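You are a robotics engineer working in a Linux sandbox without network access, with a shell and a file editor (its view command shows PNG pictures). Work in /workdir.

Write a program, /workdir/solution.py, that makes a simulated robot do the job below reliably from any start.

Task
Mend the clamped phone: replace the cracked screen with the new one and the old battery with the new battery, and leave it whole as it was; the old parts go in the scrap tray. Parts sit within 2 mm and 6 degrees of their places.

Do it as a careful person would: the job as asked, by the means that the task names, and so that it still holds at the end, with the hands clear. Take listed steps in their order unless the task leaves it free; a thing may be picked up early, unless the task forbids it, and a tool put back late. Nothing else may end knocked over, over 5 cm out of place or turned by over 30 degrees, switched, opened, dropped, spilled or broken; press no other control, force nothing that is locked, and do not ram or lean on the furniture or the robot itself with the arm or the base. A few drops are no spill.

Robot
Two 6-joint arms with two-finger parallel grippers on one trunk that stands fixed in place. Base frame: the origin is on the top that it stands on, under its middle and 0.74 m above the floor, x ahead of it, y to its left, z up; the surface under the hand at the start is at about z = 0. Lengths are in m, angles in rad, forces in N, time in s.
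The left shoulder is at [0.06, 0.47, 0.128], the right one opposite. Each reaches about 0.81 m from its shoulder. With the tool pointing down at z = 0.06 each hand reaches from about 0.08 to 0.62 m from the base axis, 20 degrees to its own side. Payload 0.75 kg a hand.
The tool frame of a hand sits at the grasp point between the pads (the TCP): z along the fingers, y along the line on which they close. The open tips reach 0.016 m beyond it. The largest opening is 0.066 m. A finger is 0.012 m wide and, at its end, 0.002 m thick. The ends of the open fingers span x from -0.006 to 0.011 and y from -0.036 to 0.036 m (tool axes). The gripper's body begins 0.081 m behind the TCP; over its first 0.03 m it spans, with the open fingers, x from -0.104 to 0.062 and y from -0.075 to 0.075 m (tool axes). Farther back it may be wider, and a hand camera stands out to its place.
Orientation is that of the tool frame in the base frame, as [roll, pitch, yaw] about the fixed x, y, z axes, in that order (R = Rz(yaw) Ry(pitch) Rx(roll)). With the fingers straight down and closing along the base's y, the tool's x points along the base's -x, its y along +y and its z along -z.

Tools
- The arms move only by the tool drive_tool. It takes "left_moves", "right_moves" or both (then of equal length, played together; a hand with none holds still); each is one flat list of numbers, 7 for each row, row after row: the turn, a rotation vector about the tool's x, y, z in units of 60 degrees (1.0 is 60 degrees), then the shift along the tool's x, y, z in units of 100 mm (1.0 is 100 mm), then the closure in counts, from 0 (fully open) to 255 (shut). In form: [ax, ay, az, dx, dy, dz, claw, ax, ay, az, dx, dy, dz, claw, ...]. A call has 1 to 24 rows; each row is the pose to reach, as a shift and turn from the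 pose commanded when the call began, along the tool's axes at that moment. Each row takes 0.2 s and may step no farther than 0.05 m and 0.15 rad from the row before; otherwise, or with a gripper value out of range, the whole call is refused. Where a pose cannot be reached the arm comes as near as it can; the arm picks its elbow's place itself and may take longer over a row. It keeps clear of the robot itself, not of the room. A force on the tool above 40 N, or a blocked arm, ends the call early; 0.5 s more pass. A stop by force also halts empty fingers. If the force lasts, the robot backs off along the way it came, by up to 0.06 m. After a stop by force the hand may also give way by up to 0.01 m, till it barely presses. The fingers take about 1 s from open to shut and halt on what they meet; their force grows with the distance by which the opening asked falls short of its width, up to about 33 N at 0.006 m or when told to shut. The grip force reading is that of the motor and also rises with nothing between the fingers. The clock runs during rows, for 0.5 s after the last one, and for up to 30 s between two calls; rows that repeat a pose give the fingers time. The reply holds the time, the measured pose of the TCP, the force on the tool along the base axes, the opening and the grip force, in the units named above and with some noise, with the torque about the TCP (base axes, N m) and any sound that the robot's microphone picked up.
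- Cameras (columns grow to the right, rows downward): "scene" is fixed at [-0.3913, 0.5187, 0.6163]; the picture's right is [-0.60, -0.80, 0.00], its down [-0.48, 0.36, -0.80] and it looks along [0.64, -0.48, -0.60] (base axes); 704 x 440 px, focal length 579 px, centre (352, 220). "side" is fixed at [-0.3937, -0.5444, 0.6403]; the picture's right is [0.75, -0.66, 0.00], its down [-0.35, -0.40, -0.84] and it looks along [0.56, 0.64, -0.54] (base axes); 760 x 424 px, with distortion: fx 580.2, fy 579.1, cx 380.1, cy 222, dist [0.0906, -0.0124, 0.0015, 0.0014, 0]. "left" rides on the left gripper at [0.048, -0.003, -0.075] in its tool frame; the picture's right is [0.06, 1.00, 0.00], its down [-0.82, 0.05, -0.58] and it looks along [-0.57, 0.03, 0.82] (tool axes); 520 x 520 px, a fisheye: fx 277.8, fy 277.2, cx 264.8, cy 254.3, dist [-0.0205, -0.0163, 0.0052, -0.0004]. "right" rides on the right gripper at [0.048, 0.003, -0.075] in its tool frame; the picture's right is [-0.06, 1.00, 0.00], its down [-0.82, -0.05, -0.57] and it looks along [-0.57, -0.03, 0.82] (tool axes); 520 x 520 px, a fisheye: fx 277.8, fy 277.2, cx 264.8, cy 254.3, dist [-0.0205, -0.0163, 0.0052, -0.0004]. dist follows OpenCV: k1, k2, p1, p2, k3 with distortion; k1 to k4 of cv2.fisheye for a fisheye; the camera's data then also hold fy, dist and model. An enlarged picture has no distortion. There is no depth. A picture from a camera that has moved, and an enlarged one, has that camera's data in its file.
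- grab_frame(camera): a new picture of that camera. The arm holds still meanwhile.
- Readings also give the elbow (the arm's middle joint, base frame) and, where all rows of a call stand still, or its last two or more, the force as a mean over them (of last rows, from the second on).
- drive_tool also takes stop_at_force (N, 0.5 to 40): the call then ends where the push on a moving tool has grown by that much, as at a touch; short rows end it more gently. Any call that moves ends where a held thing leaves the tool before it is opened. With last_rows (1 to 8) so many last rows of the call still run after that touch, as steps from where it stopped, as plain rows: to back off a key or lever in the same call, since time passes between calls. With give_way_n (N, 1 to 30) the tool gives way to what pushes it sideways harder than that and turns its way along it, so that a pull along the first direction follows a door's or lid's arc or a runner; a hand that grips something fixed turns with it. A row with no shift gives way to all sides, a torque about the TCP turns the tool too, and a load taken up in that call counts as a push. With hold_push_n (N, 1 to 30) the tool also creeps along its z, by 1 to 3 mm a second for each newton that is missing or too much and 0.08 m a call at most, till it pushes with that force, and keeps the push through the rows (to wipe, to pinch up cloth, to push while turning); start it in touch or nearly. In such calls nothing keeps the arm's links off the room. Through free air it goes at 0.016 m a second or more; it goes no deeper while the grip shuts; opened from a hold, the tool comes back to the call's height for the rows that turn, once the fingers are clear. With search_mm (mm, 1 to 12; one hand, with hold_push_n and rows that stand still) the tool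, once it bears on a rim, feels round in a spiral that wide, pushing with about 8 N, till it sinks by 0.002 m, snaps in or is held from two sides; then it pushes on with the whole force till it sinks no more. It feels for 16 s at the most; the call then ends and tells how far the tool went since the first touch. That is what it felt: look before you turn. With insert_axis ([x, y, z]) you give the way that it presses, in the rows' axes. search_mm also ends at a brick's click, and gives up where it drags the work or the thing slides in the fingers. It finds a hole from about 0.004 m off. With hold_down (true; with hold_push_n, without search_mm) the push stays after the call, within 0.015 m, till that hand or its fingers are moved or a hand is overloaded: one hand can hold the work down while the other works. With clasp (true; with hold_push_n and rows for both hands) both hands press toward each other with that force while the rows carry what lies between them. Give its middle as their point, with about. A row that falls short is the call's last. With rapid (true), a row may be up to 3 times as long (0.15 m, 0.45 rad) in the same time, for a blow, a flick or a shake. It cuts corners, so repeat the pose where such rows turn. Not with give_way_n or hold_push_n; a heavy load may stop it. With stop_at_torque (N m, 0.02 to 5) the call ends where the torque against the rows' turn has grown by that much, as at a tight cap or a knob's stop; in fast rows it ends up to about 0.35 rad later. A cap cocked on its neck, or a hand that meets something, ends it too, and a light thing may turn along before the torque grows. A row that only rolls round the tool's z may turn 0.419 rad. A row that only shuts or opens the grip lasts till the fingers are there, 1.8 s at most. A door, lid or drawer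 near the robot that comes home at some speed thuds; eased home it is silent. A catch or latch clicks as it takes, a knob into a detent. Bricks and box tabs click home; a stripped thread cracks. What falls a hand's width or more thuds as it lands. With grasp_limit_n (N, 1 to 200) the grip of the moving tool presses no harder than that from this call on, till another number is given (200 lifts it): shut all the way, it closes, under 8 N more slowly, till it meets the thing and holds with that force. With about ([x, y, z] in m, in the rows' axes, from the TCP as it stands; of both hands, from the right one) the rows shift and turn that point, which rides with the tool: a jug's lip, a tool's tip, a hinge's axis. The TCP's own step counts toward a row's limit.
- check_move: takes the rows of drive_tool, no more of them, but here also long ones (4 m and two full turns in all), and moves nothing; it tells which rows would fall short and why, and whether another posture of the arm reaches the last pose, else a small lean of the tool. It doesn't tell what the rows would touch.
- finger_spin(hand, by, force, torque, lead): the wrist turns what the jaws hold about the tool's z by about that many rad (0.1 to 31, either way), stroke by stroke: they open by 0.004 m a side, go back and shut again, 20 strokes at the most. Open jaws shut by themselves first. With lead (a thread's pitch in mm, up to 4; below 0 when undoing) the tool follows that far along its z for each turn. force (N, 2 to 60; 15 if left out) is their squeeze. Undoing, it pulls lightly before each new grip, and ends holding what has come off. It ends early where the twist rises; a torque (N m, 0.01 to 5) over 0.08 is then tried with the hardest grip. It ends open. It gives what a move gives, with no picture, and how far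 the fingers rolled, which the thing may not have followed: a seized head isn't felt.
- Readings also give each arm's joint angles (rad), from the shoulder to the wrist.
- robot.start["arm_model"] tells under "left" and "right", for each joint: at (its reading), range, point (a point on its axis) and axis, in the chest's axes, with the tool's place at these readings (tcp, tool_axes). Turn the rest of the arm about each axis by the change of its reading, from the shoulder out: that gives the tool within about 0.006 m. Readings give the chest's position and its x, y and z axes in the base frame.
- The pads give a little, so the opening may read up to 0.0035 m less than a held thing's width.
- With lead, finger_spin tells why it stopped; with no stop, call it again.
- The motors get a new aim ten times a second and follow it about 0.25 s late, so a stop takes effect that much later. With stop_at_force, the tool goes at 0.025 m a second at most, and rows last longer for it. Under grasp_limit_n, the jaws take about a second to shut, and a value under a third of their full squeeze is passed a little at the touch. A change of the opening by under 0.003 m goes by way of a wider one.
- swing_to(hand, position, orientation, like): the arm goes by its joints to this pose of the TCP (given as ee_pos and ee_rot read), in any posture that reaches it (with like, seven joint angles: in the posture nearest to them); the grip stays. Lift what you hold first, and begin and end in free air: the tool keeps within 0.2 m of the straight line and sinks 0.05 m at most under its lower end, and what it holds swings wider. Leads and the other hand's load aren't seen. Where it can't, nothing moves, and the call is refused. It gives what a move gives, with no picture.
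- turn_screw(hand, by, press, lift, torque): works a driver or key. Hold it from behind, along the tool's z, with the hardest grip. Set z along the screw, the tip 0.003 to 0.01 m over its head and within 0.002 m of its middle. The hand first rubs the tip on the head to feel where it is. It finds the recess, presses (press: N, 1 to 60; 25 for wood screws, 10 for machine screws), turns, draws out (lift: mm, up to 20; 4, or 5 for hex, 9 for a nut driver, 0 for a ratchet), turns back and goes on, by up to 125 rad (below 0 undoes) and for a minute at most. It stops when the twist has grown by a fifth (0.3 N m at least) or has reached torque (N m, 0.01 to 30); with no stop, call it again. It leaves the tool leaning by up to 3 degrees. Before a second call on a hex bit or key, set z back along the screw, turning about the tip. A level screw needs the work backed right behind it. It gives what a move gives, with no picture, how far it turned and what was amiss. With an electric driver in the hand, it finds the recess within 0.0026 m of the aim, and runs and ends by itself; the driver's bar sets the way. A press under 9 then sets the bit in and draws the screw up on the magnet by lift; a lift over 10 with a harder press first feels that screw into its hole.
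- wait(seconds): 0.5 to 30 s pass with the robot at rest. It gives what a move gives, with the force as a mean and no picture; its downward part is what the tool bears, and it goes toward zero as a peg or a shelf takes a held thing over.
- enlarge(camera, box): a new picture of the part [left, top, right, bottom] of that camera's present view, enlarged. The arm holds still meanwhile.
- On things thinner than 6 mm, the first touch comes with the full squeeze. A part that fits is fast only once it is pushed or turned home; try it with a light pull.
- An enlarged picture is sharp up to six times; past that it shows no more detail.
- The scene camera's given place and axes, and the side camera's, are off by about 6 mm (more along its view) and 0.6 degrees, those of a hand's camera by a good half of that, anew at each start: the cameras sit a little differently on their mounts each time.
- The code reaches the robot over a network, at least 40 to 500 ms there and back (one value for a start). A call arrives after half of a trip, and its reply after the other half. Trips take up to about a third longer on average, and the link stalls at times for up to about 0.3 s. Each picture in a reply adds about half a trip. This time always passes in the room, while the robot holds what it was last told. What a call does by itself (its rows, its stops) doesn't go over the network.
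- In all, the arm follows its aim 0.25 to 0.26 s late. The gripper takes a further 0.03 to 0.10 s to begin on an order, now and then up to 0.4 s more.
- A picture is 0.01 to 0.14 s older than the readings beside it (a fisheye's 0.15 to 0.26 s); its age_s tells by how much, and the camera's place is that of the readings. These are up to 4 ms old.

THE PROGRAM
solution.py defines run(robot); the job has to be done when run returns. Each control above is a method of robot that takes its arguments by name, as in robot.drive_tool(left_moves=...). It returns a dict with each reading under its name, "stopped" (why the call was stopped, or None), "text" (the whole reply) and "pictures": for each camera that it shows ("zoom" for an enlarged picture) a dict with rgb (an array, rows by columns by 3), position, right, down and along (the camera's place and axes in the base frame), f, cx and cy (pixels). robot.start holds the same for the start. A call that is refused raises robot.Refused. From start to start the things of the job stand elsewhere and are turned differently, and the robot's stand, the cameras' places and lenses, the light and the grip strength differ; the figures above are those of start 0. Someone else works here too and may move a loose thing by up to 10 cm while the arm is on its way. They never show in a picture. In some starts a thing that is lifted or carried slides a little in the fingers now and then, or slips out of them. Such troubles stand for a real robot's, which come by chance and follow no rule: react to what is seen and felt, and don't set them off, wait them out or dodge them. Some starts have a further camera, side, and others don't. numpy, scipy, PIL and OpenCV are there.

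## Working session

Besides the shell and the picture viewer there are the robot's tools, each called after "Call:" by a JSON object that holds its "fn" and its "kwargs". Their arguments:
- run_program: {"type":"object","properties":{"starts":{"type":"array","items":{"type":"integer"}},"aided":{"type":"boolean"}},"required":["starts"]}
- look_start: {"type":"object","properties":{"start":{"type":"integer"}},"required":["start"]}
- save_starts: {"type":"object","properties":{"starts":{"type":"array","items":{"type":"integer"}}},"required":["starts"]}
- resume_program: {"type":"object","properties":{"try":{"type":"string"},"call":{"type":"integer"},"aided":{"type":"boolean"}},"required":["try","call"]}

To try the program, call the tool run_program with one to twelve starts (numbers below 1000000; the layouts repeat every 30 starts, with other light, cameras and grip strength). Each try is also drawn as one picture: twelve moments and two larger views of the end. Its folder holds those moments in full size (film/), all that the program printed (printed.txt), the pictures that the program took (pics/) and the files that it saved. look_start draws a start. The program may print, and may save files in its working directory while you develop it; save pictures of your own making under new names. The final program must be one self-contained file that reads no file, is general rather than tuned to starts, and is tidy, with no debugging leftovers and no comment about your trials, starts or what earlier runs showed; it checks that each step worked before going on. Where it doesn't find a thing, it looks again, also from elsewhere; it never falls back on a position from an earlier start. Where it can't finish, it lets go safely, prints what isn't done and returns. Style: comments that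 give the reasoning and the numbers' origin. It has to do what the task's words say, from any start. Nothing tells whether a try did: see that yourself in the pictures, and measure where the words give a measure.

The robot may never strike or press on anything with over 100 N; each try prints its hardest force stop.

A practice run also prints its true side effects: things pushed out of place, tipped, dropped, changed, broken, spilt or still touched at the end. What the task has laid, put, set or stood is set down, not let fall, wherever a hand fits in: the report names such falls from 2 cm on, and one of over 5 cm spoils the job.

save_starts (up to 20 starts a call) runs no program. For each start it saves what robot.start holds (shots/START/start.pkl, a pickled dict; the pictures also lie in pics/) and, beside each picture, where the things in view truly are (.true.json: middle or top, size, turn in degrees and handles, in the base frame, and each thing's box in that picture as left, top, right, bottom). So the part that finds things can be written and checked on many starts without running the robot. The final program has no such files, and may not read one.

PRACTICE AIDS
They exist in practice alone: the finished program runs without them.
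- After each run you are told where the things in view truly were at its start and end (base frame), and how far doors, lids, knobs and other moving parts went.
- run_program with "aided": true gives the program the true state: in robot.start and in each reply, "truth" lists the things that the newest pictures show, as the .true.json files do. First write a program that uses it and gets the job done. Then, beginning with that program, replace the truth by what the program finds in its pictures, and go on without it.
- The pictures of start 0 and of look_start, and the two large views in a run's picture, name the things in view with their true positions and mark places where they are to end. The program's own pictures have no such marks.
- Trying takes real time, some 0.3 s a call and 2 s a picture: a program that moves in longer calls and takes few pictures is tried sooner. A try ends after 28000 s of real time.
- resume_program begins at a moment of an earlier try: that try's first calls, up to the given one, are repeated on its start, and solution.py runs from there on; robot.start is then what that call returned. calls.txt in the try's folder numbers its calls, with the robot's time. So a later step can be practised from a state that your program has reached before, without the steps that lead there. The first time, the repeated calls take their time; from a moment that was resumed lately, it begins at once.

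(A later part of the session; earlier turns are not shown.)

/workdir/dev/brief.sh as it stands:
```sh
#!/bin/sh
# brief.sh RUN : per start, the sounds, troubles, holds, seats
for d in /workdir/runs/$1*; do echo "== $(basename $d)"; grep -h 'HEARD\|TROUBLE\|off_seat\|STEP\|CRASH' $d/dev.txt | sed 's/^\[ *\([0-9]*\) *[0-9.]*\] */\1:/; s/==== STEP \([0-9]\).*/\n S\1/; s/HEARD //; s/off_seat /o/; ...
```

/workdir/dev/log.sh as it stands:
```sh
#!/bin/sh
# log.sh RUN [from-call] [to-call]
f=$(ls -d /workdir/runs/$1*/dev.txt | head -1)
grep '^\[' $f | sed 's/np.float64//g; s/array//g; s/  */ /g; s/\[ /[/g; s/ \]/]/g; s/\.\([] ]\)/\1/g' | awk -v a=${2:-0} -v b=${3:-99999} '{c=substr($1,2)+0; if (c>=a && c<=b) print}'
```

Call:
{"fn": "run_program", "kwargs": {"starts": [19,20,21,22,23,24,25,26,27,28,29,30], "aided": true}}

```text
start 19: the program ran to its end; ended at 564 s after 369 calls; force stops 0; side effects: none; picture: runs/030_start19/film.png
truly, at the start (base frame, m): new battery middle [0.349, 0.343, 0.014], turned -62.0 degrees; new screen middle [0.136, 0.241, 0.003], turned -96.0 degrees; cracked screen middle [0.243, 0.06, 0.027], turned -90.0 degrees; scrap top [0.268, -0.185, 0.004], turned -90.0 degrees; parts board middle [0.383, 0.06, 0.006], turned -90.0 degrees; scrap tray middle [0.268, -0.185, 0.012], turned -90.0 degrees; parts board middle [0.312, 0.324, 0.006], turned -62.0 degrees; leaflet middle [0.572, 0.19, 0.133], turned -88.0 degrees; earpiece middle [0.275, 0.57, 0.007], turned -90.0 degrees; key mat middle [0.211, 0.575, 0.015], turned -90.0 degrees; front shell middle [0.336, 0.615, 0.011], turned -90.0 degrees; parts board middle [0.273, 0.615, 0.006], turned -90.0 degrees; display window middle [0.275, 0.655,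 0.013], turned -90.0 degrees; small display middle [0.211, 0.66, 0.014], turned -90.0 degrees
truly, at the end (base frame, m): new battery middle [0.243, 0.055, 0.023], turned -90.0 degrees; new screen middle [0.243, 0.06, 0.027], turned -90.0 degrees; cracked screen middle [0.248, -0.183, 0.007], turned -90.0 degrees; old battery middle [0.303, -0.178, 0.006], turned -90.0 degrees; scrap top [0.268, -0.185, 0.004], turned -90.0 degrees; parts board middle [0.312, 0.324, 0.006], turned -62.0 degrees; scrap tray middle [0.268, -0.185, 0.012], turned -90.0 degrees; key mat middle [0.211, 0.575, 0.015], turned -90.0 degrees; front shell middle [0.336, 0.615, 0.011], turned -90.0 degrees; parts board middle [0.273, 0.615, 0.006], turned -90.0 degrees; leaflet middle [0.572, 0.19, 0.133], turned -88.0 degrees; parts board middle [0.383, 0.06, 0.006], turned -90.0 degrees; display window middle [0.275, 0.655, 0.013], turned -90.0 degrees; small display middle [0.211, 0.66, 0.014], turned -90.0 degrees
36 STOPPED stopped in row 17 (right hand): the held thing left the tool; the commanded pose is now the measured one
Trying again: the cracked screen has left the fingers.
The phone is mended.
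369 END cpu 50

start 20: the program ran to its end; ended at 488 s after 333 calls; force stops 0; side effects: none; picture: runs/030_start20/film.png
truly, at the start (base frame, m): new battery middle [0.26, 0.268, 0.014], turned -83.0 degrees; new screen middle [0.115, 0.145, 0.006], turned -94.0 degrees; cracked screen middle [0.293, 0.06, 0.027], turned -90.0 degrees; scrap top [0.318, -0.185, 0.004], turned -90.0 degrees; scrap tray middle [0.318, -0.185, 0.012], turned -90.0 degrees; parts board middle [0.433, 0.06, 0.006], turned -90.0 degrees; parts board middle [0.218, 0.265, 0.006], turned -83.0 degrees; leaflet middle [0.614, 0.095, 0.133], turned -88.0 degrees; earpiece middle [0.325, 0.57, 0.007], turned -90.0 degrees; key mat middle [0.261, 0.575, 0.015], turned -90.0 degrees; front shell middle [0.386, 0.615, 0.011], turned -90.0 degrees; parts board middle [0.323, 0.615, 0.006], turned -90.0 degrees
truly, at the end (base frame, m): new battery middle [0.293, 0.056, 0.023], turned -90.0 degrees; new screen middle [0.293, 0.06, 0.027], turned -90.0 degrees; cracked screen middle [0.299, -0.185, 0.007], turned -90.0 degrees; old battery middle [0.353, -0.18, 0.006], turned -90.0 degrees; scrap top [0.318, -0.185, 0.004], turned -90.0 degrees; parts board middle [0.218, 0.265, 0.006], turned -83.0 degrees; scrap tray middle [0.318, -0.185, 0.012], turned -90.0 degrees; key mat middle [0.261, 0.575, 0.015], turned -90.0 degrees; parts board middle [0.323, 0.615, 0.006], turned -90.0 degrees; front shell middle [0.386, 0.615, 0.011], turned -90.0 degrees; parts board middle [0.433, 0.06, 0.006], turned -90.0 degrees; display window middle [0.325, 0.655, 0.013], turned -90.0 degrees; small display middle [0.261, 0.66, 0.014], turned -90.0 degrees; leaflet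 middle [0.614, 0.095, 0.133], turned -88.0 degrees
The phone is mended.
333 END cpu 47

start 21: the program ran to its end; ended at 537 s after 366 calls; force stops 0; side effects: none; picture: runs/030_start21/film.png
truly, at the start (base frame, m): new battery middle [0.328, 0.254, 0.014], turned -111.0 degrees; new screen middle [0.119, -0.052, 0.003], turned -110.0 degrees; cracked screen middle [0.243, 0.01, 0.027], turned -90.0 degrees; scrap top [0.268, -0.235, 0.004], turned -90.0 degrees; scrap tray middle [0.268, -0.235, 0.012], turned -90.0 degrees; parts board middle [0.383, 0.01, 0.006], turned -90.0 degrees; leaflet middle [0.564, -0.081, 0.133], turned -91.0 degrees; parts board middle [0.29, 0.27, 0.006], turned -111.0 degrees; earpiece middle [0.275, 0.52, 0.007], turned -90.0 degrees
truly, at the end (base frame, m): new battery middle [0.243, 0.005, 0.023], turned -90.0 degrees; connector bracket middle [0.243, 0.045, 0.025], turned -91.0 degrees; coil plate middle [0.243, -0.001, 0.025], turned -90.0 degrees; new screen middle [0.243, 0.01, 0.027], turned -90.0 degrees; cracked screen middle [0.246, -0.234, 0.007], turned -90.0 degrees; old battery middle [0.303, -0.228, 0.006], turned -90.0 degrees; scrap top [0.268, -0.235, 0.004], turned -90.0 degrees; parts board middle [0.29, 0.27, 0.006], turned -111.0 degrees; scrap tray middle [0.268, -0.235, 0.012], turned -90.0 degrees; earpiece middle [0.275, 0.52, 0.007], turned -90.0 degrees; key mat middle [0.211, 0.525, 0.015], turned -90.0 degrees; front shell middle [0.336, 0.565, 0.011], turned -90.0 degrees; parts board middle [0.273, 0.565, 0.006], turned -90.0 degrees; display window middle [0.275, 0.605, 0.013], turned -90.0 degrees; small display middle [0.211, 0.61, 0.014], turned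 -90.0 degrees; leaflet middle [0.564, -0.081, 0.133], turned -91.0 degrees
The phone is mended.
366 END cpu 44

start 22: the program ran to its end; ended at 556 s after 380 calls; force stops 0; side effects: none; picture: runs/030_start22/film.png
truly, at the start (base frame, m): new battery middle [0.341, 0.202, 0.014], turned -89.0 degrees; new screen middle [0.207, 0.121, 0.006], turned -13.0 degrees; cracked screen middle [0.293, -0.04, 0.027], turned -90.0 degrees; scrap top [0.318, -0.285, 0.004], turned -90.0 degrees; parts board middle [0.299, 0.202, 0.006], turned -89.0 degrees; scrap tray middle [0.318, -0.285, 0.012], turned -90.0 degrees; parts board middle [0.433, -0.04, 0.006], turned -90.0 degrees; leaflet middle [0.614, 0.076, 0.133], turned -87.0 degrees; earpiece middle [0.325, 0.47, 0.007], turned -90.0 degrees; key mat middle [0.261, 0.475, 0.015], turned -90.0 degrees
truly, at the end (base frame, m): new battery middle [0.293, -0.044, 0.023], turned -90.0 degrees; new screen middle [0.293, -0.04, 0.027], turned -90.0 degrees; cracked screen middle [0.296, -0.279, 0.007], turned -89.0 degrees; old battery middle [0.354, -0.278, 0.006], turned -90.0 degrees; scrap top [0.318, -0.285, 0.004], turned -90.0 degrees; scrap tray middle [0.318, -0.285, 0.012], turned -90.0 degrees; key mat middle [0.261, 0.475, 0.015], turned -90.0 degrees; parts board middle [0.299, 0.202, 0.006], turned -89.0 degrees; parts board middle [0.323, 0.515, 0.006], turned -90.0 degrees; front shell middle [0.386, 0.515, 0.011], turned -90.0 degrees; display window middle [0.325, 0.555, 0.013], turned -90.0 degrees; small display middle [0.261, 0.56, 0.014], turned -90.0 degrees; parts board middle [0.433, -0.04, 0.006], turned -90.0 degrees; back shell middle [0.293,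 0.72, 0.018], turned -90.0 degrees; leaflet middle [0.614, 0.076, 0.133], turned -87.0 degrees
The phone is mended.
380 END cpu 44

start 23: the program ran to its end; ended at 612 s after 379 calls; force stops 0; side effects: none; picture: runs/030_start23/film.png
truly, at the start (base frame, m): new battery middle [0.267, 0.297, 0.014], turned -93.0 degrees; new screen middle [0.103, 0.197, 0.006], turned -163.0 degrees; cracked screen middle [0.243, 0.06, 0.027], turned -90.0 degrees; scrap top [0.268, -0.185, 0.004], turned -90.0 degrees; parts board middle [0.383, 0.06, 0.006], turned -90.0 degrees; scrap tray middle [0.268, -0.185, 0.012], turned -90.0 degrees; parts board middle [0.225, 0.301, 0.006], turned -93.0 degrees; leaflet middle [0.559, 0.112, 0.133], turned -90.0 degrees; earpiece middle [0.275, 0.57, 0.007], turned -90.0 degrees; front shell middle [0.336, 0.615, 0.011], turned -90.0 degrees; key mat middle [0.211, 0.575, 0.015], turned -90.0 degrees; parts board middle [0.273, 0.615, 0.006], turned -90.0 degrees; display window middle [0.275, 0.655, 0.013], turned -90.0 degrees; small display middle [0.211, 0.66, 0.014], turned -90.0 degrees
truly, at the end (base frame, m): new battery middle [0.243, 0.056, 0.023], turned -90.0 degrees; new screen middle [0.243, 0.06, 0.027], turned -90.0 degrees; cracked screen middle [0.248, -0.185, 0.007], turned -90.0 degrees; old battery middle [0.305, -0.18, 0.006], turned -90.0 degrees; scrap top [0.268, -0.185, 0.004], turned -90.0 degrees; parts board middle [0.225, 0.301, 0.006], turned -93.0 degrees; scrap tray middle [0.268, -0.185, 0.012], turned -90.0 degrees; key mat middle [0.211, 0.575, 0.015], turned -90.0 degrees; front shell middle [0.336, 0.615, 0.011], turned -90.0 degrees; parts board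 middle [0.273, 0.615, 0.006], turned -90.0 degrees; parts board middle [0.383, 0.06, 0.006], turned -90.0 degrees; display window middle [0.275, 0.655, 0.013], turned -90.0 degrees; leaflet middle [0.559, 0.112, 0.133], turned -90.0 degrees; small display middle [0.211, 0.66, 0.014], turned -90.0 degrees
Trying again: the coil plate is not where it was.
The phone is mended.
379 END cpu 50

start 24: the program ran to its end; ended at 551 s after 360 calls; force stops 0; side effects: none; picture: runs/030_start24/film.png
truly, at the start (base frame, m): new battery middle [0.238, 0.256, 0.014], turned -76.0 degrees; new screen middle [0.141, -0.014, 0.006], turned 7.0 degrees; cracked screen middle [0.243, 0.01, 0.027], turned -90.0 degrees; scrap top [0.268, -0.235, 0.004], turned -90.0 degrees; parts board middle [0.383, 0.01, 0.006], turned -90.0 degrees; parts board middle [0.197, 0.248, 0.006], turned -76.0 degrees; scrap tray middle [0.268, -0.235, 0.012], turned -90.0 degrees; leaflet middle [0.565, -0.03, 0.133], turned -86.0 degrees; earpiece middle [0.275, 0.52, 0.007], turned -90.0 degrees; key mat middle [0.211, 0.525, 0.015], turned -90.0 degrees
truly, at the end (base frame, m): new battery middle [0.243, 0.006, 0.023], turned -90.0 degrees; new screen middle [0.243, 0.01, 0.027], turned -90.0 degrees; cracked screen middle [0.248, -0.232, 0.007], turned -90.0 degrees; old battery middle [0.304, -0.226, 0.006], turned -90.0 degrees; scrap top [0.268, -0.235, 0.004], turned -90.0 degrees; scrap tray middle [0.268, -0.235, 0.012], turned -90.0 degrees; parts board middle [0.197, 0.248, 0.006], turned -76.0 degrees; key mat middle [0.211, 0.525, 0.015], turned -90.0 degrees; front shell middle [0.336, 0.565, 0.011], turned -90.0 degrees; parts board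 middle [0.273, 0.565, 0.006], turned -90.0 degrees; small display middle [0.211, 0.61, 0.014], turned -90.0 degrees; parts board middle [0.383, 0.01, 0.006], turned -90.0 degrees; leaflet middle [0.565, -0.03, 0.133], turned -86.0 degrees
The phone is mended.
360 END cpu 43

start 25: the program ran to its end; ended at 690 s after 463 calls; force stops 0; side effects: none; picture: runs/030_start25/film.png
truly, at the start (base frame, m): new battery middle [0.408, 0.235, 0.014], turned -102.0 degrees; new screen middle [0.469, 0.167, 0.008], turned -97.0 degrees; cracked screen middle [0.293, 0.01, 0.027], turned -90.0 degrees; scrap top [0.318, -0.235, 0.004], turned -90.0 degrees; parts board middle [0.367, 0.245, 0.006], turned -102.0 degrees; scrap tray middle [0.318, -0.235, 0.012], turned -90.0 degrees; parts board middle [0.429, 0.003, 0.006], turned -102.0 degrees; leaflet middle [0.628, -0.017, 0.133], turned -91.0 degrees; earpiece middle [0.325, 0.52, 0.007], turned -90.0 degrees; key mat middle [0.261, 0.525, 0.015], turned -90.0 degrees
truly, at the end (base frame, m): new battery middle [0.293, 0.005, 0.023], turned -90.0 degrees; new screen middle [0.293, 0.01, 0.027], turned -90.0 degrees; cracked screen middle [0.296, -0.236, 0.007], turned -90.0 degrees; old battery middle [0.352, -0.23, 0.006], turned -90.0 degrees; scrap top [0.318, -0.235, 0.004], turned -90.0 degrees; scrap tray middle [0.318, -0.235, 0.012], turned -90.0 degrees; parts board middle [0.367, 0.245, 0.006], turned -102.0 degrees; key mat middle [0.261, 0.525, 0.015], turned -90.0 degrees; parts board middle [0.323, 0.565, 0.006], turned -90.0 degrees; front shell middle [0.386, 0.565, 0.011], turned -90.0 degrees; parts board middle [0.429, 0.003, 0.006], turned -102.0 degrees
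Trying again: the new battery sits 2.2 mm off its place.
Trying again: the new screen sits 1.6 mm off its place.
Trying again: the fingertips are 5.2 mm down the sides of the new screen.
The phone is mended.
463 END cpu 58

start 26: the program ran to its end; ended at 593 s after 348 calls; force stops 0; side effects: none; picture: runs/030_start26/film.png
truly, at the start (base frame, m): new battery middle [0.373, 0.238, 0.014], turned -86.0 degrees; new screen middle [0.197, 0.156, 0.005], turned -140.0 degrees; cracked screen middle [0.293, -0.04, 0.027], turned -90.0 degrees; scrap top [0.318, -0.285, 0.004], turned -90.0 degrees; parts board middle [0.331, 0.236, 0.006], turned -86.0 degrees; scrap tray middle [0.318, -0.285, 0.012], turned -90.0 degrees; parts board middle [0.433, -0.04, 0.006], turned -90.0 degrees; leaflet middle [0.61, -0.06, 0.133], turned -93.0 degrees; earpiece middle [0.325, 0.47, 0.007], turned -90.0 degrees; key mat middle [0.261, 0.475, 0.015], turned -90.0 degrees; front shell middle [0.386, 0.515, 0.011], turned -90.0 degrees; parts board middle [0.323, 0.515, 0.006], turned -90.0 degrees
truly, at the end (base frame, m): new battery middle [0.293, -0.045, 0.023], turned -90.0 degrees; new screen middle [0.293, -0.04, 0.027], turned -90.0 degrees; cracked screen middle [0.297, -0.285, 0.007], turned -90.0 degrees; old battery middle [0.354, -0.279, 0.006], turned -90.0 degrees; scrap top [0.318, -0.285, 0.004], turned -90.0 degrees; scrap tray middle [0.318, -0.285, 0.012], turned -90.0 degrees; parts board middle [0.331, 0.236, 0.006], turned -86.0 degrees; key mat middle [0.261, 0.475, 0.015], turned -90.0 degrees; parts board middle [0.323, 0.515, 0.006], turned -90.0 degrees; front shell middle [0.386, 0.515, 0.011], turned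 -90.0 degrees; display window middle [0.325, 0.555, 0.013], turned -90.0 degrees; small display middle [0.261, 0.56, 0.014], turned -90.0 degrees; parts board middle [0.433, -0.04, 0.006], turned -90.0 degrees; back shell middle [0.293, 0.72, 0.018], turned -90.0 degrees; leaflet middle [0.61, -0.06, 0.133], turned -93.0 degrees
Trying again: the new screen is not where it was.
The phone is mended.
348 END cpu 45

start 27: the program ran to its end; ended at 262 s after 142 calls; force stops 0; side effects: none; picture: runs/030_start27/film.png
truly, at the start (base frame, m): new battery middle [0.188, 0.256, 0.014], turned -82.0 degrees; new screen middle [0.131, -0.009, 0.006], turned -82.0 degrees; cracked screen middle [0.193, 0.06, 0.027], turned -90.0 degrees; scrap top [0.218, -0.185, 0.004], turned -90.0 degrees; parts board middle [0.333, 0.06, 0.006], turned -90.0 degrees; leaflet middle [0.522, 0.117, 0.133], turned -89.0 degrees; scrap tray middle [0.218, -0.185, 0.012], turned -90.0 degrees; parts board middle [0.147, 0.252, 0.006], turned -82.0 degrees; earpiece middle [0.225, 0.57, 0.007], turned -90.0 degrees; front shell middle [0.286, 0.615, 0.011], turned -90.0 degrees; key mat middle [0.161, 0.575, 0.015], turned -90.0 degrees
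truly, at the end (base frame, m): new battery middle [0.188, 0.256, 0.014], turned -82.0 degrees; connector bracket middle [0.193, 0.095, 0.025], turned -90.0 degrees; coil plate middle [0.193, 0.049, 0.025], turned -90.0 degrees; new screen middle [0.131, -0.009, 0.006], turned -82.0 degrees; cracked screen middle [0.19, -0.022, 0.024], turned -85.0 degrees; old battery middle [0.193, 0.056, 0.023], turned -90.0 degrees; scrap top [0.218, -0.185, 0.004], turned -90.0 degrees; scrap tray middle [0.218, -0.185, 0.012], turned -90.0 degrees; parts board middle [0.147, 0.252, 0.006], turned -82.0 degrees; earpiece middle [0.225, 0.57, 0.007], turned -90.0 degrees; front shell middle [0.286, 0.615, 0.011], turned -90.0 degrees; leaflet middle [0.522, 0.117, 0.133], turned -89.0 degrees; parts board middle [0.333, 0.06, 0.006], turned -90.0 degrees; parts board middle [0.223, 0.615, 0.006], turned -90.0 degrees
36 STOPPED stopped in row 7 (right hand): the held thing left the tool; the commanded pose is now the measured one
Trying again: the cracked screen has left the fingers.
Trying again: the cracked screen is not where it was.
Trying again: the cracked screen is not where it was.
Trying again: the cracked screen is not where it was.
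Trying again: the cracked screen is not where it was.
Trying again: the cracked screen is not where it was.
Trying again: the cracked screen is not where it was.
Trying again: the cracked screen is not where it was.
Not done: scrap the cracked screen; look inside the phone; take out the coil plate; take out the bracket; scrap the old battery; put in the new battery; put back the bracket; put back the coil plate; put on the new screen.
142 END cpu 31

start 28: the program ran to its end; ended at 497 s after 354 calls; force stops 0; side effects: none; picture: runs/030_start28/film.png
truly, at the start (base frame, m): new battery middle [0.39, 0.23, 0.014], turned -87.0 degrees; new screen middle [0.105, 0.065, 0.003], turned -99.0 degrees; cracked screen middle [0.293, -0.04, 0.027], turned -90.0 degrees; scrap top [0.318, -0.285, 0.004], turned -90.0 degrees; parts board middle [0.348, 0.229, 0.006], turned -87.0 degrees; scrap tray middle [0.318, -0.285, 0.012], turned -90.0 degrees; parts board middle [0.433, -0.04, 0.006], turned -90.0 degrees; leaflet middle [0.613, 0.0, 0.133], turned -94.0 degrees; earpiece middle [0.325, 0.47, 0.007], turned -90.0 degrees; key mat middle [0.261, 0.475, 0.015], turned -90.0 degrees; front shell middle [0.386, 0.515, 0.011], turned -90.0 degrees; parts board middle [0.323, 0.515, 0.006], turned -90.0 degrees
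truly, at the end (base frame, m): new battery middle [0.293, -0.045, 0.023], turned -90.0 degrees; new screen middle [0.293, -0.04, 0.027], turned -90.0 degrees; cracked screen middle [0.297, -0.284, 0.007], turned -90.0 degrees; old battery middle [0.354, -0.278, 0.006], turned -90.0 degrees; scrap top [0.318, -0.285, 0.004], turned -90.0 degrees; scrap tray middle [0.318, -0.285, 0.012], turned -90.0 degrees; key mat middle [0.261, 0.475, 0.015], turned -90.0 degrees; parts board middle [0.348, 0.229, 0.006], turned -87.0 degrees; parts board middle [0.323, 0.515, 0.006], turned -90.0 degrees; front shell middle [0.386, 0.515, 0.011], turned -90.0 degrees; display window middle [0.325, 0.555, 0.013], turned -90.0 degrees; small display middle [0.261, 0.56, 0.014], turned -90.0 degrees; parts board middle [0.433, -0.04, 0.006], turned -90.0 degrees; back shell middle [0.293, 0.72, 0.018], turned -90.0 degrees
The phone is mended.
354 END cpu 49

start 29: the program ran to its end; ended at 550 s after 359 calls; force stops 0; side effects: none; picture: runs/030_start29/film.png
truly, at the start (base frame, m): new battery middle [0.415, 0.212, 0.014], turned -106.0 degrees; new screen middle [0.125, 0.03, 0.003], turned -121.0 degrees; cracked screen middle [0.293, -0.04, 0.027], turned -90.0 degrees; scrap top [0.318, -0.285, 0.004], turned -90.0 degrees; parts board middle [0.375, 0.224, 0.006], turned -106.0 degrees; parts board middle [0.433, -0.04, 0.006], turned -90.0 degrees; scrap tray middle [0.318, -0.285, 0.012], turned -90.0 degrees; leaflet middle [0.622, -0.015, 0.133], turned -87.0 degrees; earpiece middle [0.325, 0.47, 0.007], turned -90.0 degrees; key mat middle [0.261, 0.475, 0.015], turned -90.0 degrees; front shell middle [0.386, 0.515, 0.011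], turned -90.0 degrees; parts board middle [0.323, 0.515, 0.006], turned -90.0 degrees
truly, at the end (base frame, m): new battery middle [0.293, -0.044, 0.023], turned -90.0 degrees; new screen middle [0.293, -0.04, 0.027], turned -90.0 degrees; cracked screen middle [0.297, -0.283, 0.007], turned -90.0 degrees; old battery middle [0.352, -0.278, 0.006], turned -90.0 degrees; scrap top [0.318, -0.285, 0.004], turned -90.0 degrees; scrap tray middle [0.318, -0.285, 0.012], turned -90.0 degrees; key mat middle [0.261, 0.475, 0.015], turned -90.0 degrees; parts board middle [0.375, 0.224, 0.006], turned -106.0 degrees; parts board middle [0.323, 0.515, 0.006], turned -90.0 degrees; front shell middle [0.386, 0.515, 0.011], turned -90.0 degrees; small display middle [0.261, 0.56, 0.014], turned -90.0 degrees; display window middle [0.325, 0.555, 0.013], turned -90.0 degrees; parts board middle [0.433, -0.04, 0.006], turned -90.0 degrees; back shell middle [0.293, 0.72, 0.018], turned -90.0 degrees
The phone is mended.
359 END cpu 45

start 30: the program ran to its end; ended at 611 s after 340 calls; force stops 0; side effects: none; picture: runs/030_start30/film.png
truly, at the start (base frame, m): new battery middle [0.226, 0.227, 0.014], turned -90.0 degrees; new screen middle [0.051, 0.234, 0.006], turned -9.0 degrees; cracked screen middle [0.243, 0.01, 0.027], turned -90.0 degrees; scrap top [0.268, -0.235, 0.004], turned -90.0 degrees; parts board middle [0.383, 0.01, 0.006], turned -90.0 degrees; scrap tray middle [0.268, -0.235, 0.012], turned -90.0 degrees; leaflet middle [0.57, -0.003, 0.133], turned -92.0 degrees; parts board middle [0.184, 0.229, 0.006], turned -90.0 degrees; earpiece middle [0.275, 0.52, 0.007], turned -90.0 degrees; key mat middle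 [0.211, 0.525, 0.015], turned -90.0 degrees
truly, at the end (base frame, m): new battery middle [0.243, 0.005, 0.023], turned -90.0 degrees; new screen middle [0.243, 0.01, 0.027], turned -90.0 degrees; cracked screen middle [0.247, -0.234, 0.007], turned -90.0 degrees; old battery middle [0.304, -0.23, 0.006], turned -90.0 degrees; scrap top [0.268, -0.235, 0.004], turned -90.0 degrees; scrap tray middle [0.268, -0.235, 0.012], turned -90.0 degrees; parts board middle [0.184, 0.229, 0.006], turned -90.0 degrees; earpiece middle [0.275, 0.52, 0.007], turned -90.0 degrees; key mat middle [0.211, 0.525, 0.015], turned -90.0 degrees; front shell middle [0.336, 0.565, 0.011], turned -90.0 degrees; parts board middle [0.273, 0.565, 0.006], turned -90.0 degrees; display window middle [0.275, 0.605, 0.013], turned -90.0 degrees; small display middle [0.211, 0.61, 0.014], turned -90.0 degrees; parts board middle [0.383, 0.01, 0.006], turned -90.0 degrees
The phone is mended.
340 END cpu 44
```

```bash
cd /workdir; dev/brief.sh 030 | cut -c1-700
```

```text
== 030_start19
 | S0  | S1 34:pop 37:!! the cracked screen has left the fingers  | S1  | S2  | S3 99:pop  | S4 136:pop  | S5  | S6 190:o324.93 230:o0.87 230:o0.87  | S7 230:o120.82 276:o1.37 283:snap 288:o0.21  | S8 288:o101.72 322:snap 327:o0.44 327:o0.44  | S9 333:o218.00 360:snap 366:o0.31 366:o0.31 
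== 030_start20
 | S0  | S1 35:pop  | S2  | S3 76:pop  | S4 109:pop  | S5  | S6 164:o216.14 209:o0.91 209:o0.91  | S7 209:o162.01 246:snap 252:o0.32 252:o0.32  | S8 252:o97.87 283:snap 288:o0.50 288:o0.50  | S9 294:o202.97 325:snap 330:o0.77 330:o0.77 
== 030_start21
 | S0  | S1 36:pop  | S2  | S3 74:pop  | S4 114:pop  | S5  | S6 167:o270.03 214:o1.43 214:o1.43  | S7 214:o132.59 261:snap 266:o0.29 266:o0.29  | S8 266:o127.09 312:snap 318:o0.27 318:o0.27  | S9 324:o165.47 357:snap 363:o0.35 363:o0.35 
== 030_start22
 | S0  | S1 33:pop  | S2  | S3 71:pop  | S4 109:pop  | S5  | S6 162:o250.15 202:o0.93 202:o0.93  | S7 202:o104.38 243:snap 249:o0.64 249:o0.64  | S8 249:o110.41 289:snap 295:o0.27 295:o0.27  | S9 302:o246.81 360:o1.49 372:snap 377:o0.31 
== 030_start23
 | S0  | S1 36:pop  | S2  | S3 77:pop  | S4 111:pop  | S5  | S6 165:o240.54 210:o0.67 210:o0.67  | S7 210:o161.93 246:snap 252:o0.13 252:o0.13  | S8 252:o100.07 277:!! the coil plate is not where it was  | S8 290:o100.34 324:snap 330:o0.16 330:o0.16  | S9 336:o281.20 370:snap 376:o0.39 376:o0.39 
== 030_start24
 | S0  | S1 34:pop  | S2  | S3 76:pop  | S4 110:pop  | S5  | S6 168:o255.98 212:o1.28 212:o1.28  | S7 212:o104.41 250:o0.56 257:snap 262:o0.27  | S8 262:o148.94 300:snap 306:o0.38 306:o0.38  | S9 313:o210.25 352:snap 357:o0.43 357:o0.43 
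== 030_start25
 | S0  | S1 34:pop  | S2  | S3 70:pop  | S4 106:pop  | S5  | S6 160:o261.63 205:o2.20 205:o2.20 205:o2.20 205:!! the new battery sits 2.2 mm off its place  | S6 209:o2.20 257:o1.11 257:o1.11  | S7 257:o139.08 311:snap 316:o0.88 316:o0.88  | S8 316:o125.63 352:snap 358:o0.24 358:o0.24  | S9 362:o243.81 400:snap 405:o1.63 405:o1.63 405:o1.63 405:!! the new screen sits 1.6 mm off its place  | S9 409:o1.63 424:!! the fingertips are 5.2 mm down the sides of the new screen  | S9 430:o3.15 441:pop 455:snap 460:o0.33 460:o0.33 
== 030_start26
 | S0  | S1 33:pop  | S2  | S3 70:pop  | S4 105:pop  | S5  | S6 152:o296.13 192:o0.55 192:o0.55  | S7 192:o99.75 231:snap 236:o0.30 236:o0.30  | S8 236:o109.36 275:snap 281:o0.40 281:o0.40  | S9 286:o282.58 293:!! the new screen is not where it was  | S9 302:o328.01 339:snap 345:o0.39 345:o0.39 
== 030_start27
 | S0  | S1 34:pop 37:!! the cracked screen has left the fingers  | S1 51:!! the cracked screen is not where it was  | S1 65:!! the cracked screen is not where it was  | S1 79:!! the cracked screen is not where it was  | S1 93:!! the cracked screen is not where it was  | S1 107:!! the cracked screen is not where it was  | S1 121:!! the cracked screen is not where it was  | S1 135:!! the cracked screen is not where it was 
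== 030_start28
 | S0  | S1 34:pop  | S2  | S3 75:pop  | S4 115:pop  | S5  | S6 161:o291.67 220:o1.28 220:o1.28  | S7 220:o100.34 263:snap 268:o0.67 268:o0.67  | S8 268:o111.00 299:snap 304:o0.25 304:o0.25  | S9 311:o220.60 345:snap 351:o0.58 351:o0.58 
== 030_start29
 | S0  | S1 32:pop  | S2  | S3 71:pop  | S4 106:pop  | S5  | S6 153:o292.71 212:o0.67 212:o0.67  | S7 212:o99.81 248:snap 250:pop 251:snap 254:o0.53 254:o0.53  | S8 254:o108.27 283:snap 284:pop 289:snap 295:o0.33 295:o0.33  | S9 302:o214.72 351:snap 356:o0.85 356:o0.85 
== 030_start30
 | S0  | S1 35:pop  | S2  | S3 72:pop  | S4 109:pop  | S5  | S6 160:o222.60 198:o1.18 198:o1.18  | S7 198:o109.04 237:snap 243:o0.23 243:o0.23  | S8 243:o98.82 281:snap 287:o0.18 287:o0.18  | S9 297:o344.97 332:snap 337:o0.29 337:o0.29 
```

```bash
cd /workdir
dev/log.sh 029_start10 172 325 | grep -v 'glide\|errors' | cut -c1-150; for d in runs/028* runs/029* runs/030*; do echo -n "$d "; grep -B1 'off_seat [0-2]\.' $d/dev.txt | grep 'follow new battery' | head -1 | sed 's/.*in clamp//'; done
```

```text
[174 319.1] search new battery 1.00 (([286.2, 231 , 19.1]), (-5.3), (1.4)) [0.292, 0.239, 0.014]
[174 319.1] off_seat 254.79
[174 319.1] grasp new battery left along 0 way 1
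[178 333.4] open left 40 -> 40.1 0.0
[180 333.4] follow new battery 0.98 moved [2.65 0.55 -2.25] [0.1 1.5 0.2] in clamp [96.18 224.14 16.91] [0 0.2 -3.8]
[180 333.4] grasp new battery left along 0 way 1
[183 337.6] follow new battery 0.97 moved [0.17 -0.42 0.38] [-0.2 0.2 0] in clamp [96.33 223.71 17.28] [-0.1 0.4 -3.8]
[185 342.5] settle left 2 [-0.56 -0.31 -0.14] [-0.1 -0 -0.2]
[187 342.5] follow new battery 0.97 moved [-0.07 0.27 -0.25] [0.1 -0 -0] in clamp [96.27 223.98 17.03] [-0.1 0.3 -3.8]
[190 349.6] touch left 3 [0.01 0.76 -0.56] [-0.2 -0.1 0.1]
[192 349.6] follow new battery 0.97 moved [0.12 0.13 0.11] [0.1 0.1 -0] in clamp [96.41 224.1 17.14] [0 0.4 -3.9]
[193 352.2] open left 0 -> 32.8 32.8
[196 356.1] follow new battery 0.94 moved [0 0.08 0.08] [-0.1 -0 0.1] in clamp [95.94 225.26 46.92] [0.1 0.4 -3.8]
[196 356.1] hold [0.03 0.23 3.73] [0 0 0]
[199 361.7] follow clamp 0.96 moved [0.58 0.59 -0.51] [0.2 0 -0] 
[199 361.7] follow new battery 0.95 moved [0.08 0.13 0.02] [-0.3 0.2 -0.1] in clamp [-41.74 -11.89 43.3] [-0 0.3 -0.3]
[199 361.7] hold [0.11 0.36 3.75] [-0.2 0.2 -0]
[202 365.2] follow clamp 0.95 moved [-0.39 0.95 0.42] [0.1 0.1 -0] 
[202 365.2] follow new battery 0.81 moved [-0.25 -0.17 0.44] [-1.4 0.2 -0.3] in clamp [1.28 -11.39 44.01] [-1.2 0.1 -0.2]
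[202 365.2] hold [-0.15 0.2 4.18] [-1.7 0.4 -0.3]
[203 368.4] settle left 1 [0.16 1.36 1.59] [0.1 -0 0.1]
[205 368.4] follow clamp 0.94 moved [0.2 -0.28 0.26] [-0.1 0.1 -0] 
[205 368.4] follow new battery 0.95 moved [0.18 -0.17 -0.5] [1.8 -0.3 0.3] in clamp [1.33 -10.7 28.95] [1.9 -0.3 0.2]
[205 368.4] hold [0.03 0.02 3.68] [0.2 0.2 -0]
[208 375.4] settle left 3 [-0.27 -0.7 2.28] [0 0.2 -0.1]
[210 375.4] follow clamp 0.96 moved [0.2 -0.42 -0.13] [0 0 -0] 
[210 375.4] follow new battery 0.88 moved [-0.06 -0 -0.31] [-0.1 0 -0.1] in clamp [-0.94 -10.85 28.85] [0.1 0 0]
[210 375.4] hold [-0.04 0.02 3.38] [0.1 0.2 -0.1]
[217 389.8] settle left 7 [0.42 -0.32 0.56] [-0.1 -0 0.1]
[219 389.8] follow clamp 0.96 moved [-0.24 0.34 0.18] [-0 0 0] 
[219 389.8] follow new battery 0.85 moved [-0.09 -0 -0.31] [-0.5 0.1 -0.1] in clamp [-0.18 -10.93 27.25] [-0.5 -0 -0.2]
[219 389.8] hold [-0.12 0.01 3.07] [-0.4 0.3 -0.2]
[221 395.1] push 3 tip [-0.19 -9.62 22.12] [-12 [-1.2, 3.1, 5.8] 32.800000000000004
[223 397.6] open left 40 -> 39.8 0.1
[226 400.1] follow clamp 0.90 moved [0.26 -0.92 -0.07] [-0.1 -0.1 0] 
[226 400.1] follow new battery 0.90 moved [-0.02 0.51 0.39] [0.6 -0.1 0] in clamp [-0.34 -9.12 25.58] [0.6 0 0.2]
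[226 400.1] off_seat 2.08
[226 400.1] off_seat 2.08
[226 400.1] off_seat 2.08
[226 400.1] !!!! TROUBLE the new battery sits 2.1 mm off its place
[228 404.1] open right 66.0 -> 65.6 0.0
[230 406.8] open left 66.0 -> 65.5 0.1
[230 406.8] ==== STEP 6 put in the new battery
[230 406.8] off_seat 2.08
[230 406.8] grasp new battery right along 0 way -1
[237 429.9] open right 40 -> 39.3 0.0
[239 429.9] follow clamp 0.92 moved [-0.23 0.25 -0.17] [0.1 -0.1 -0.1] 
[239 429.9] follow new battery 0.98 moved [-0.02 0.12 0.38] [1.1 0 0] in clamp [-0.36 -9 25.96] [1.7 0.1 0.2]
[239 429.9] grasp new battery right along 0 way -1
[242 433.7] follow clamp 0.88 moved [-0.16 -1.48 0.16] [-0.4 0.1 0] 
[242 433.7] follow new battery 0.97 moved [-0 -0.39 -0.19] [0.5 0.2 -0] in clamp [-0.36 -9.38 25.76] [2.2 0.2 0.2]
[249 448.3] settle right 7 [-1.04 0.51 -0.14] [-0 -0.2 -0]
[251 448.3] follow clamp 0.91 moved [0.48 1.06 0.29] [0.3 -0.1 -0] 
[251 448.3] follow new battery 0.97 moved [0 0.27 0.09] [-0 -0 0] in clamp [-0.35 -9.12 25.87] [2.2 0.2 0.2]
[252 451.5] settle right 1 [-0.87 0.48 0.03] [-0.1 -0.3 0]
[254 451.5] follow clamp 0.95 moved [-0.23 0.1 -0.04] [0 0.1 0] 
[254 451.5] follow new battery 0.97 moved [0.03 0.07 0.16] [-0.3 0 0] in clamp [-0.32 -9.05 26.03] [1.9 0.3 0.3]
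[256 456.6] touch right 2 [1.36 1.08 0.23] [-0.1 -0.1 0.1]
[258 456.6] follow clamp 0.96 moved [0.14 0.05 -0.16] [0.1 -0.1 0] 
[258 456.6] follow new battery 0.96 moved [0.01 -0.03 -0.16] [0.2 0 -0] in clamp [-0.31 -9.07 25.87] [2.1 0.3 0.3]
[259 459.2] open right 0 -> 33.0 32.7
[262 462.5] follow clamp 0.92 moved [0.06 0.09 0.18] [-0 0.1 -0] 
[262 462.5] follow new battery 0.87 moved [0.37 -0.29 0.51] [-0.4 -0.1 0.3] in clamp [-0.1 -9.12 48.99] [2 0 0.6]
[262 462.5] hold [0.09 1.25 4.4] [-0.2 -0 0.3]
[265 465.8] follow clamp 0.88 moved [0.24 -0.96 -0.27] [0 -0.1 -0] 
[265 465.8] follow new battery 0.95 moved [0.01 0.02 -0.08] [0 0 0] in clamp [-42.85 -12.83 46.48] [-0 -0.1 0.3]
[265 465.8] hold [0.1 1.26 4.32] [-0.2 -0 0.3]
[268 469.3] follow clamp 0.96 moved [-0.32 0.81 0.21] [-0.1 0 0] 
[268 469.3] follow new battery 0.96 moved [-0.1 0.06 0.05] [0 -0.3 -0.1] in clamp [-0.2 -14.66 48.15] [-0.3 -0.3 -0.3]
[268 469.3] hold [-0 1.33 4.37] [-0.2 -0.3 0.3]
[269 472.4] settle right 1 [0.65 0.26 0.39] [0.1 -0 0.2]
[271 472.4] follow clamp 0.95 moved [0.15 0.26 0.12] [0 0 0.1] 
[271 472.4] follow new battery 0.96 moved [0.02 0.38 -0.49] [-0 0.2 -0.1] in clamp [-0.41 -11.54 30.31] [0 0.2 -0.3]
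[271 472.4] hold [0.02 1.7 3.88] [-0.2 -0.1 0.2]
[272 475.7] settle right 1 [-0.08 0.02 0.99] [-0.2 -0 0]
[274 475.7] follow clamp 0.95 moved [-0.03 -0.06 -0.22] [-0 0 -0] 
[274 475.7] follow new battery 0.99 moved [0.03 -0.41 -0.01] [0.6 0.1 0] in clamp [0.04 -11.27 27.52] [0.6 0.2 0]
[274 475.7] hold [0.05 1.29 3.88] [0.4 0 0.2]
[276 481.1] push 3 tip [0.26 -14.74 22.03] [[1.2, 1.7, 4.9] 33.0
[278 483.9] open right 40 -> 39.7 0.0
[281 486.4] follow clamp 0.92 moved [-0.05 -0.23 0.1] [0 -0 -0.1] 
[281 486.4] follow new battery 0.98 moved [-0.03 0.43 0.18] [-0.7 -0.2 0] in clamp [0.29 -12.99 26.07] [-0.8 -0.1 0]
[281 486.4] off_seat 2.38
[281 486.4] off_seat 2.38
[281 486.4] off_seat 2.38
[281 486.4] !!!! TROUBLE the new battery sits 2.4 mm off its place
[283 490.5] open right 66.0 -> 65.8 0.0
[285 492.8] open left 66.0 -> 65.5 0.1
[285 492.8] ==== STEP 6 put in the new battery
[285 492.8] off_seat 2.38
[285 492.8] grasp new battery right along 0 way -1
[285 492.8] grasp new battery right along 0 way -1
[288 495.6] follow clamp 0.91 moved [-0.03 -0.31 -0.21] [-0.1 0 0] 
[288 495.6] follow new battery 0.97 moved [0.06 -0.04 -0.01] [-0.2 0.2 0.1] in clamp [0.35 -13.02 26.06] [-1 0.1 0.1]
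[289 499.0] settle right 1 [-0.04 0.15 0.82] [-0.1 0.2 0.2]
[291 499.0] follow clamp 0.91 moved [0.14 0.6 0.11] [0.1 -0 -0.1] 
[291 499.0] follow new battery 0.97 moved [0.02 0.06 -0.01] [0 0.1 0] in clamp [0.37 -12.96 26.05] [-0.9 0.2 0.1]
[294 505.9] touch right 3 [-0.42 0.68 0.24] [-0 0 0.2]
[296 505.9] follow clamp 0.92 moved [-0.17 -0.02 -0.02] [-0 -0.1 0.1] 
[296 505.9] follow new battery 0.99 moved [0.01 -0.05 -0.03] [-0 0 -0] in clamp [0.38 -13.01 26.01] [-1 0.3 0.1]
[297 509.2] open right 0 -> 59.3 33.0
[297 509.2] !!!! TROUBLE the fingers closed to 59.3 mm on the new battery
[299 511.7] open right 65.3 -> 65.2 0.1
[301 515.5] open right 66.0 -> 65.2 0.0
[303 517.9] open left 66.0 -> 65.5 0.1
[303 517.9] ==== STEP 6 put in the new battery
[303 517.9] off_seat 2.51
[303 517.9] grasp new battery right along 0 way -1
[303 517.9] grasp new battery right along 0 way -1
[306 520.5] follow clamp 0.90 moved [0.12 0.14 -0.11] [0.2 0.1 0] 
[306 520.5] follow new battery 0.97 moved [0 0.08 -0.05] [0 -0.1 -0] in clamp [0.38 -12.93 25.97] [-0.9 0.2 0.1]
[307 523.6] settle right 1 [0.67 0.48 0.91] [-0 0.1 0.2]
[309 523.6] follow clamp 0.92 moved [-0.04 -0.31 0.01] [-0.1 -0 -0] 
[309 523.6] follow new battery 0.96 moved [-0.02 -0.06 0.05] [0 -0 -0] in clamp [0.36 -12.99 26.02] [-0.9 0.1 0.1]
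[312 530.6] touch right 3 [-1.16 -0.15 0.92] [0 -0.2 0.2]
[314 530.6] follow clamp 0.91 moved [-0.02 -0.15 0.21] [-0 -0 -0] 
[314 530.6] follow new battery 0.99 moved [0.01 -0.01 -0.06] [0 -0 -0] in clamp [0.36 -13 25.97] [-0.9 0.1 0.1]
[317 537.5] touch right 3 [-0.54 0.01 1.31] [-0 -0.3 0.2]
[319 537.5] follow clamp 0.94 moved [-0.03 0.3 0.24] [0.1 0.1 -0.1] 
[319 537.5] follow new battery 0.97 moved [-0.04 0.06 -0.03] [0 -0.1 0] in clamp [0.32 -12.94 25.94] [-0.9 0 0.1]
[319 537.5] !!!! TROUBLE the fingertips are 5.7 mm down the sides of the new battery
[321 541.1] open right 71.19999999999999 -> 65.2 0.1
[323 544.9] open right 66.0 -> 65.2 0.0
[325 547.2] open left 66.0 -> 65.5 0.1
[325 547.2] ==== STEP 6 put in the new battery
[325 547.2] off_seat 2.33
[325 547.2] grasp new battery right along 0 way -1
[325 547.2] grasp new battery right along 0 way -1
runs/028_start1  [ -0.34 -11.19  24.8 ] [-0.7  0.  -0.1]
runs/028_start2  [  0.22 -10.92  24.61] [-0.2  0.2  0. ]
runs/028_start3  [ -0.2  -10.7   24.92] [ 0.3 -0.2  0.3]
runs/028_start4  [ -0.26 -10.81  24.61] [-0.3  0.2 -0. ]
runs/028_start5  [ -0.25 -11.03  24.09] [-0.7  0.2 -0. ]
runs/028_start6  [ -0.26 -10.66  24.65] [-0.4 -0.1 -0.1]
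runs/029_start10  [-0.34 -9.12 25.58] [0.6 0.  0.2]
runs/029_start11  [ -0.01 -11.5   24.58] [-0.4  0.  -0.1]
runs/029_start12  [  0.1  -10.81  24.5 ] [-0.3 -0.1  0.1]
runs/029_start13  [ -0.24 -10.81  24.77] [-0.   0.   0.2]
runs/029_start14 runs/029_start15  [ -0.18 -11.14  24.69] [-0.8  0.1 -0.2]
runs/029_start16  [ -0.09 -10.71  24.72] [0.  0.  0.1]
runs/029_start17  [  0.06 -11.55  24.75] [-0.2  0.1 -0.2]
runs/029_start18  [ -0.13 -10.83  24.46] [-0.5  0.4 -0. ]
runs/029_start7  [  0.35 -11.28  25.21] [ 0.1 -0.2  0.1]
runs/029_start8  [  0.   -11.21  24.65] [-0.9 -0.  -0.2]
runs/029_start9  [  0.21 -11.09  24.88] [-0.4  0.1  0.2]
runs/030_start19  [ -0.22 -11.18  24.64] [-0.1  0.2  0.3]
runs/030_start20  [  0.17 -11.02  24.53] [0.1 0.1 0.2]
runs/030_start21  [ -0.2  -10.97  24.48] [-0.8  0.3 -0.1]
runs/030_start22  [ -0.23 -10.84  24.76] [0.4 0.4 0. ]
runs/030_start23  [ -0.35 -10.76  25.  ] [ 0.3 -0.2  0.1]
runs/030_start24  [ -0.3  -10.86  24.22] [-0.2  0.2 -0.1]
runs/030_start25  [  0.47 -12.62  25.57] [-1.7 -0.1  0.2]
runs/030_start26  [ -0.26 -11.29  25.  ] [-0.   0.1  0.1]
runs/030_start27 runs/030_start28  [  0.17 -11.18  24.75] [-1.   0.2 -0.2]
runs/030_start29  [ -0.35 -10.76  25.02] [ 0.2  0.1 -0.1]
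runs/030_start30  [ -0.19 -11.25  24.61] [-0.7  0.   0.1]
```

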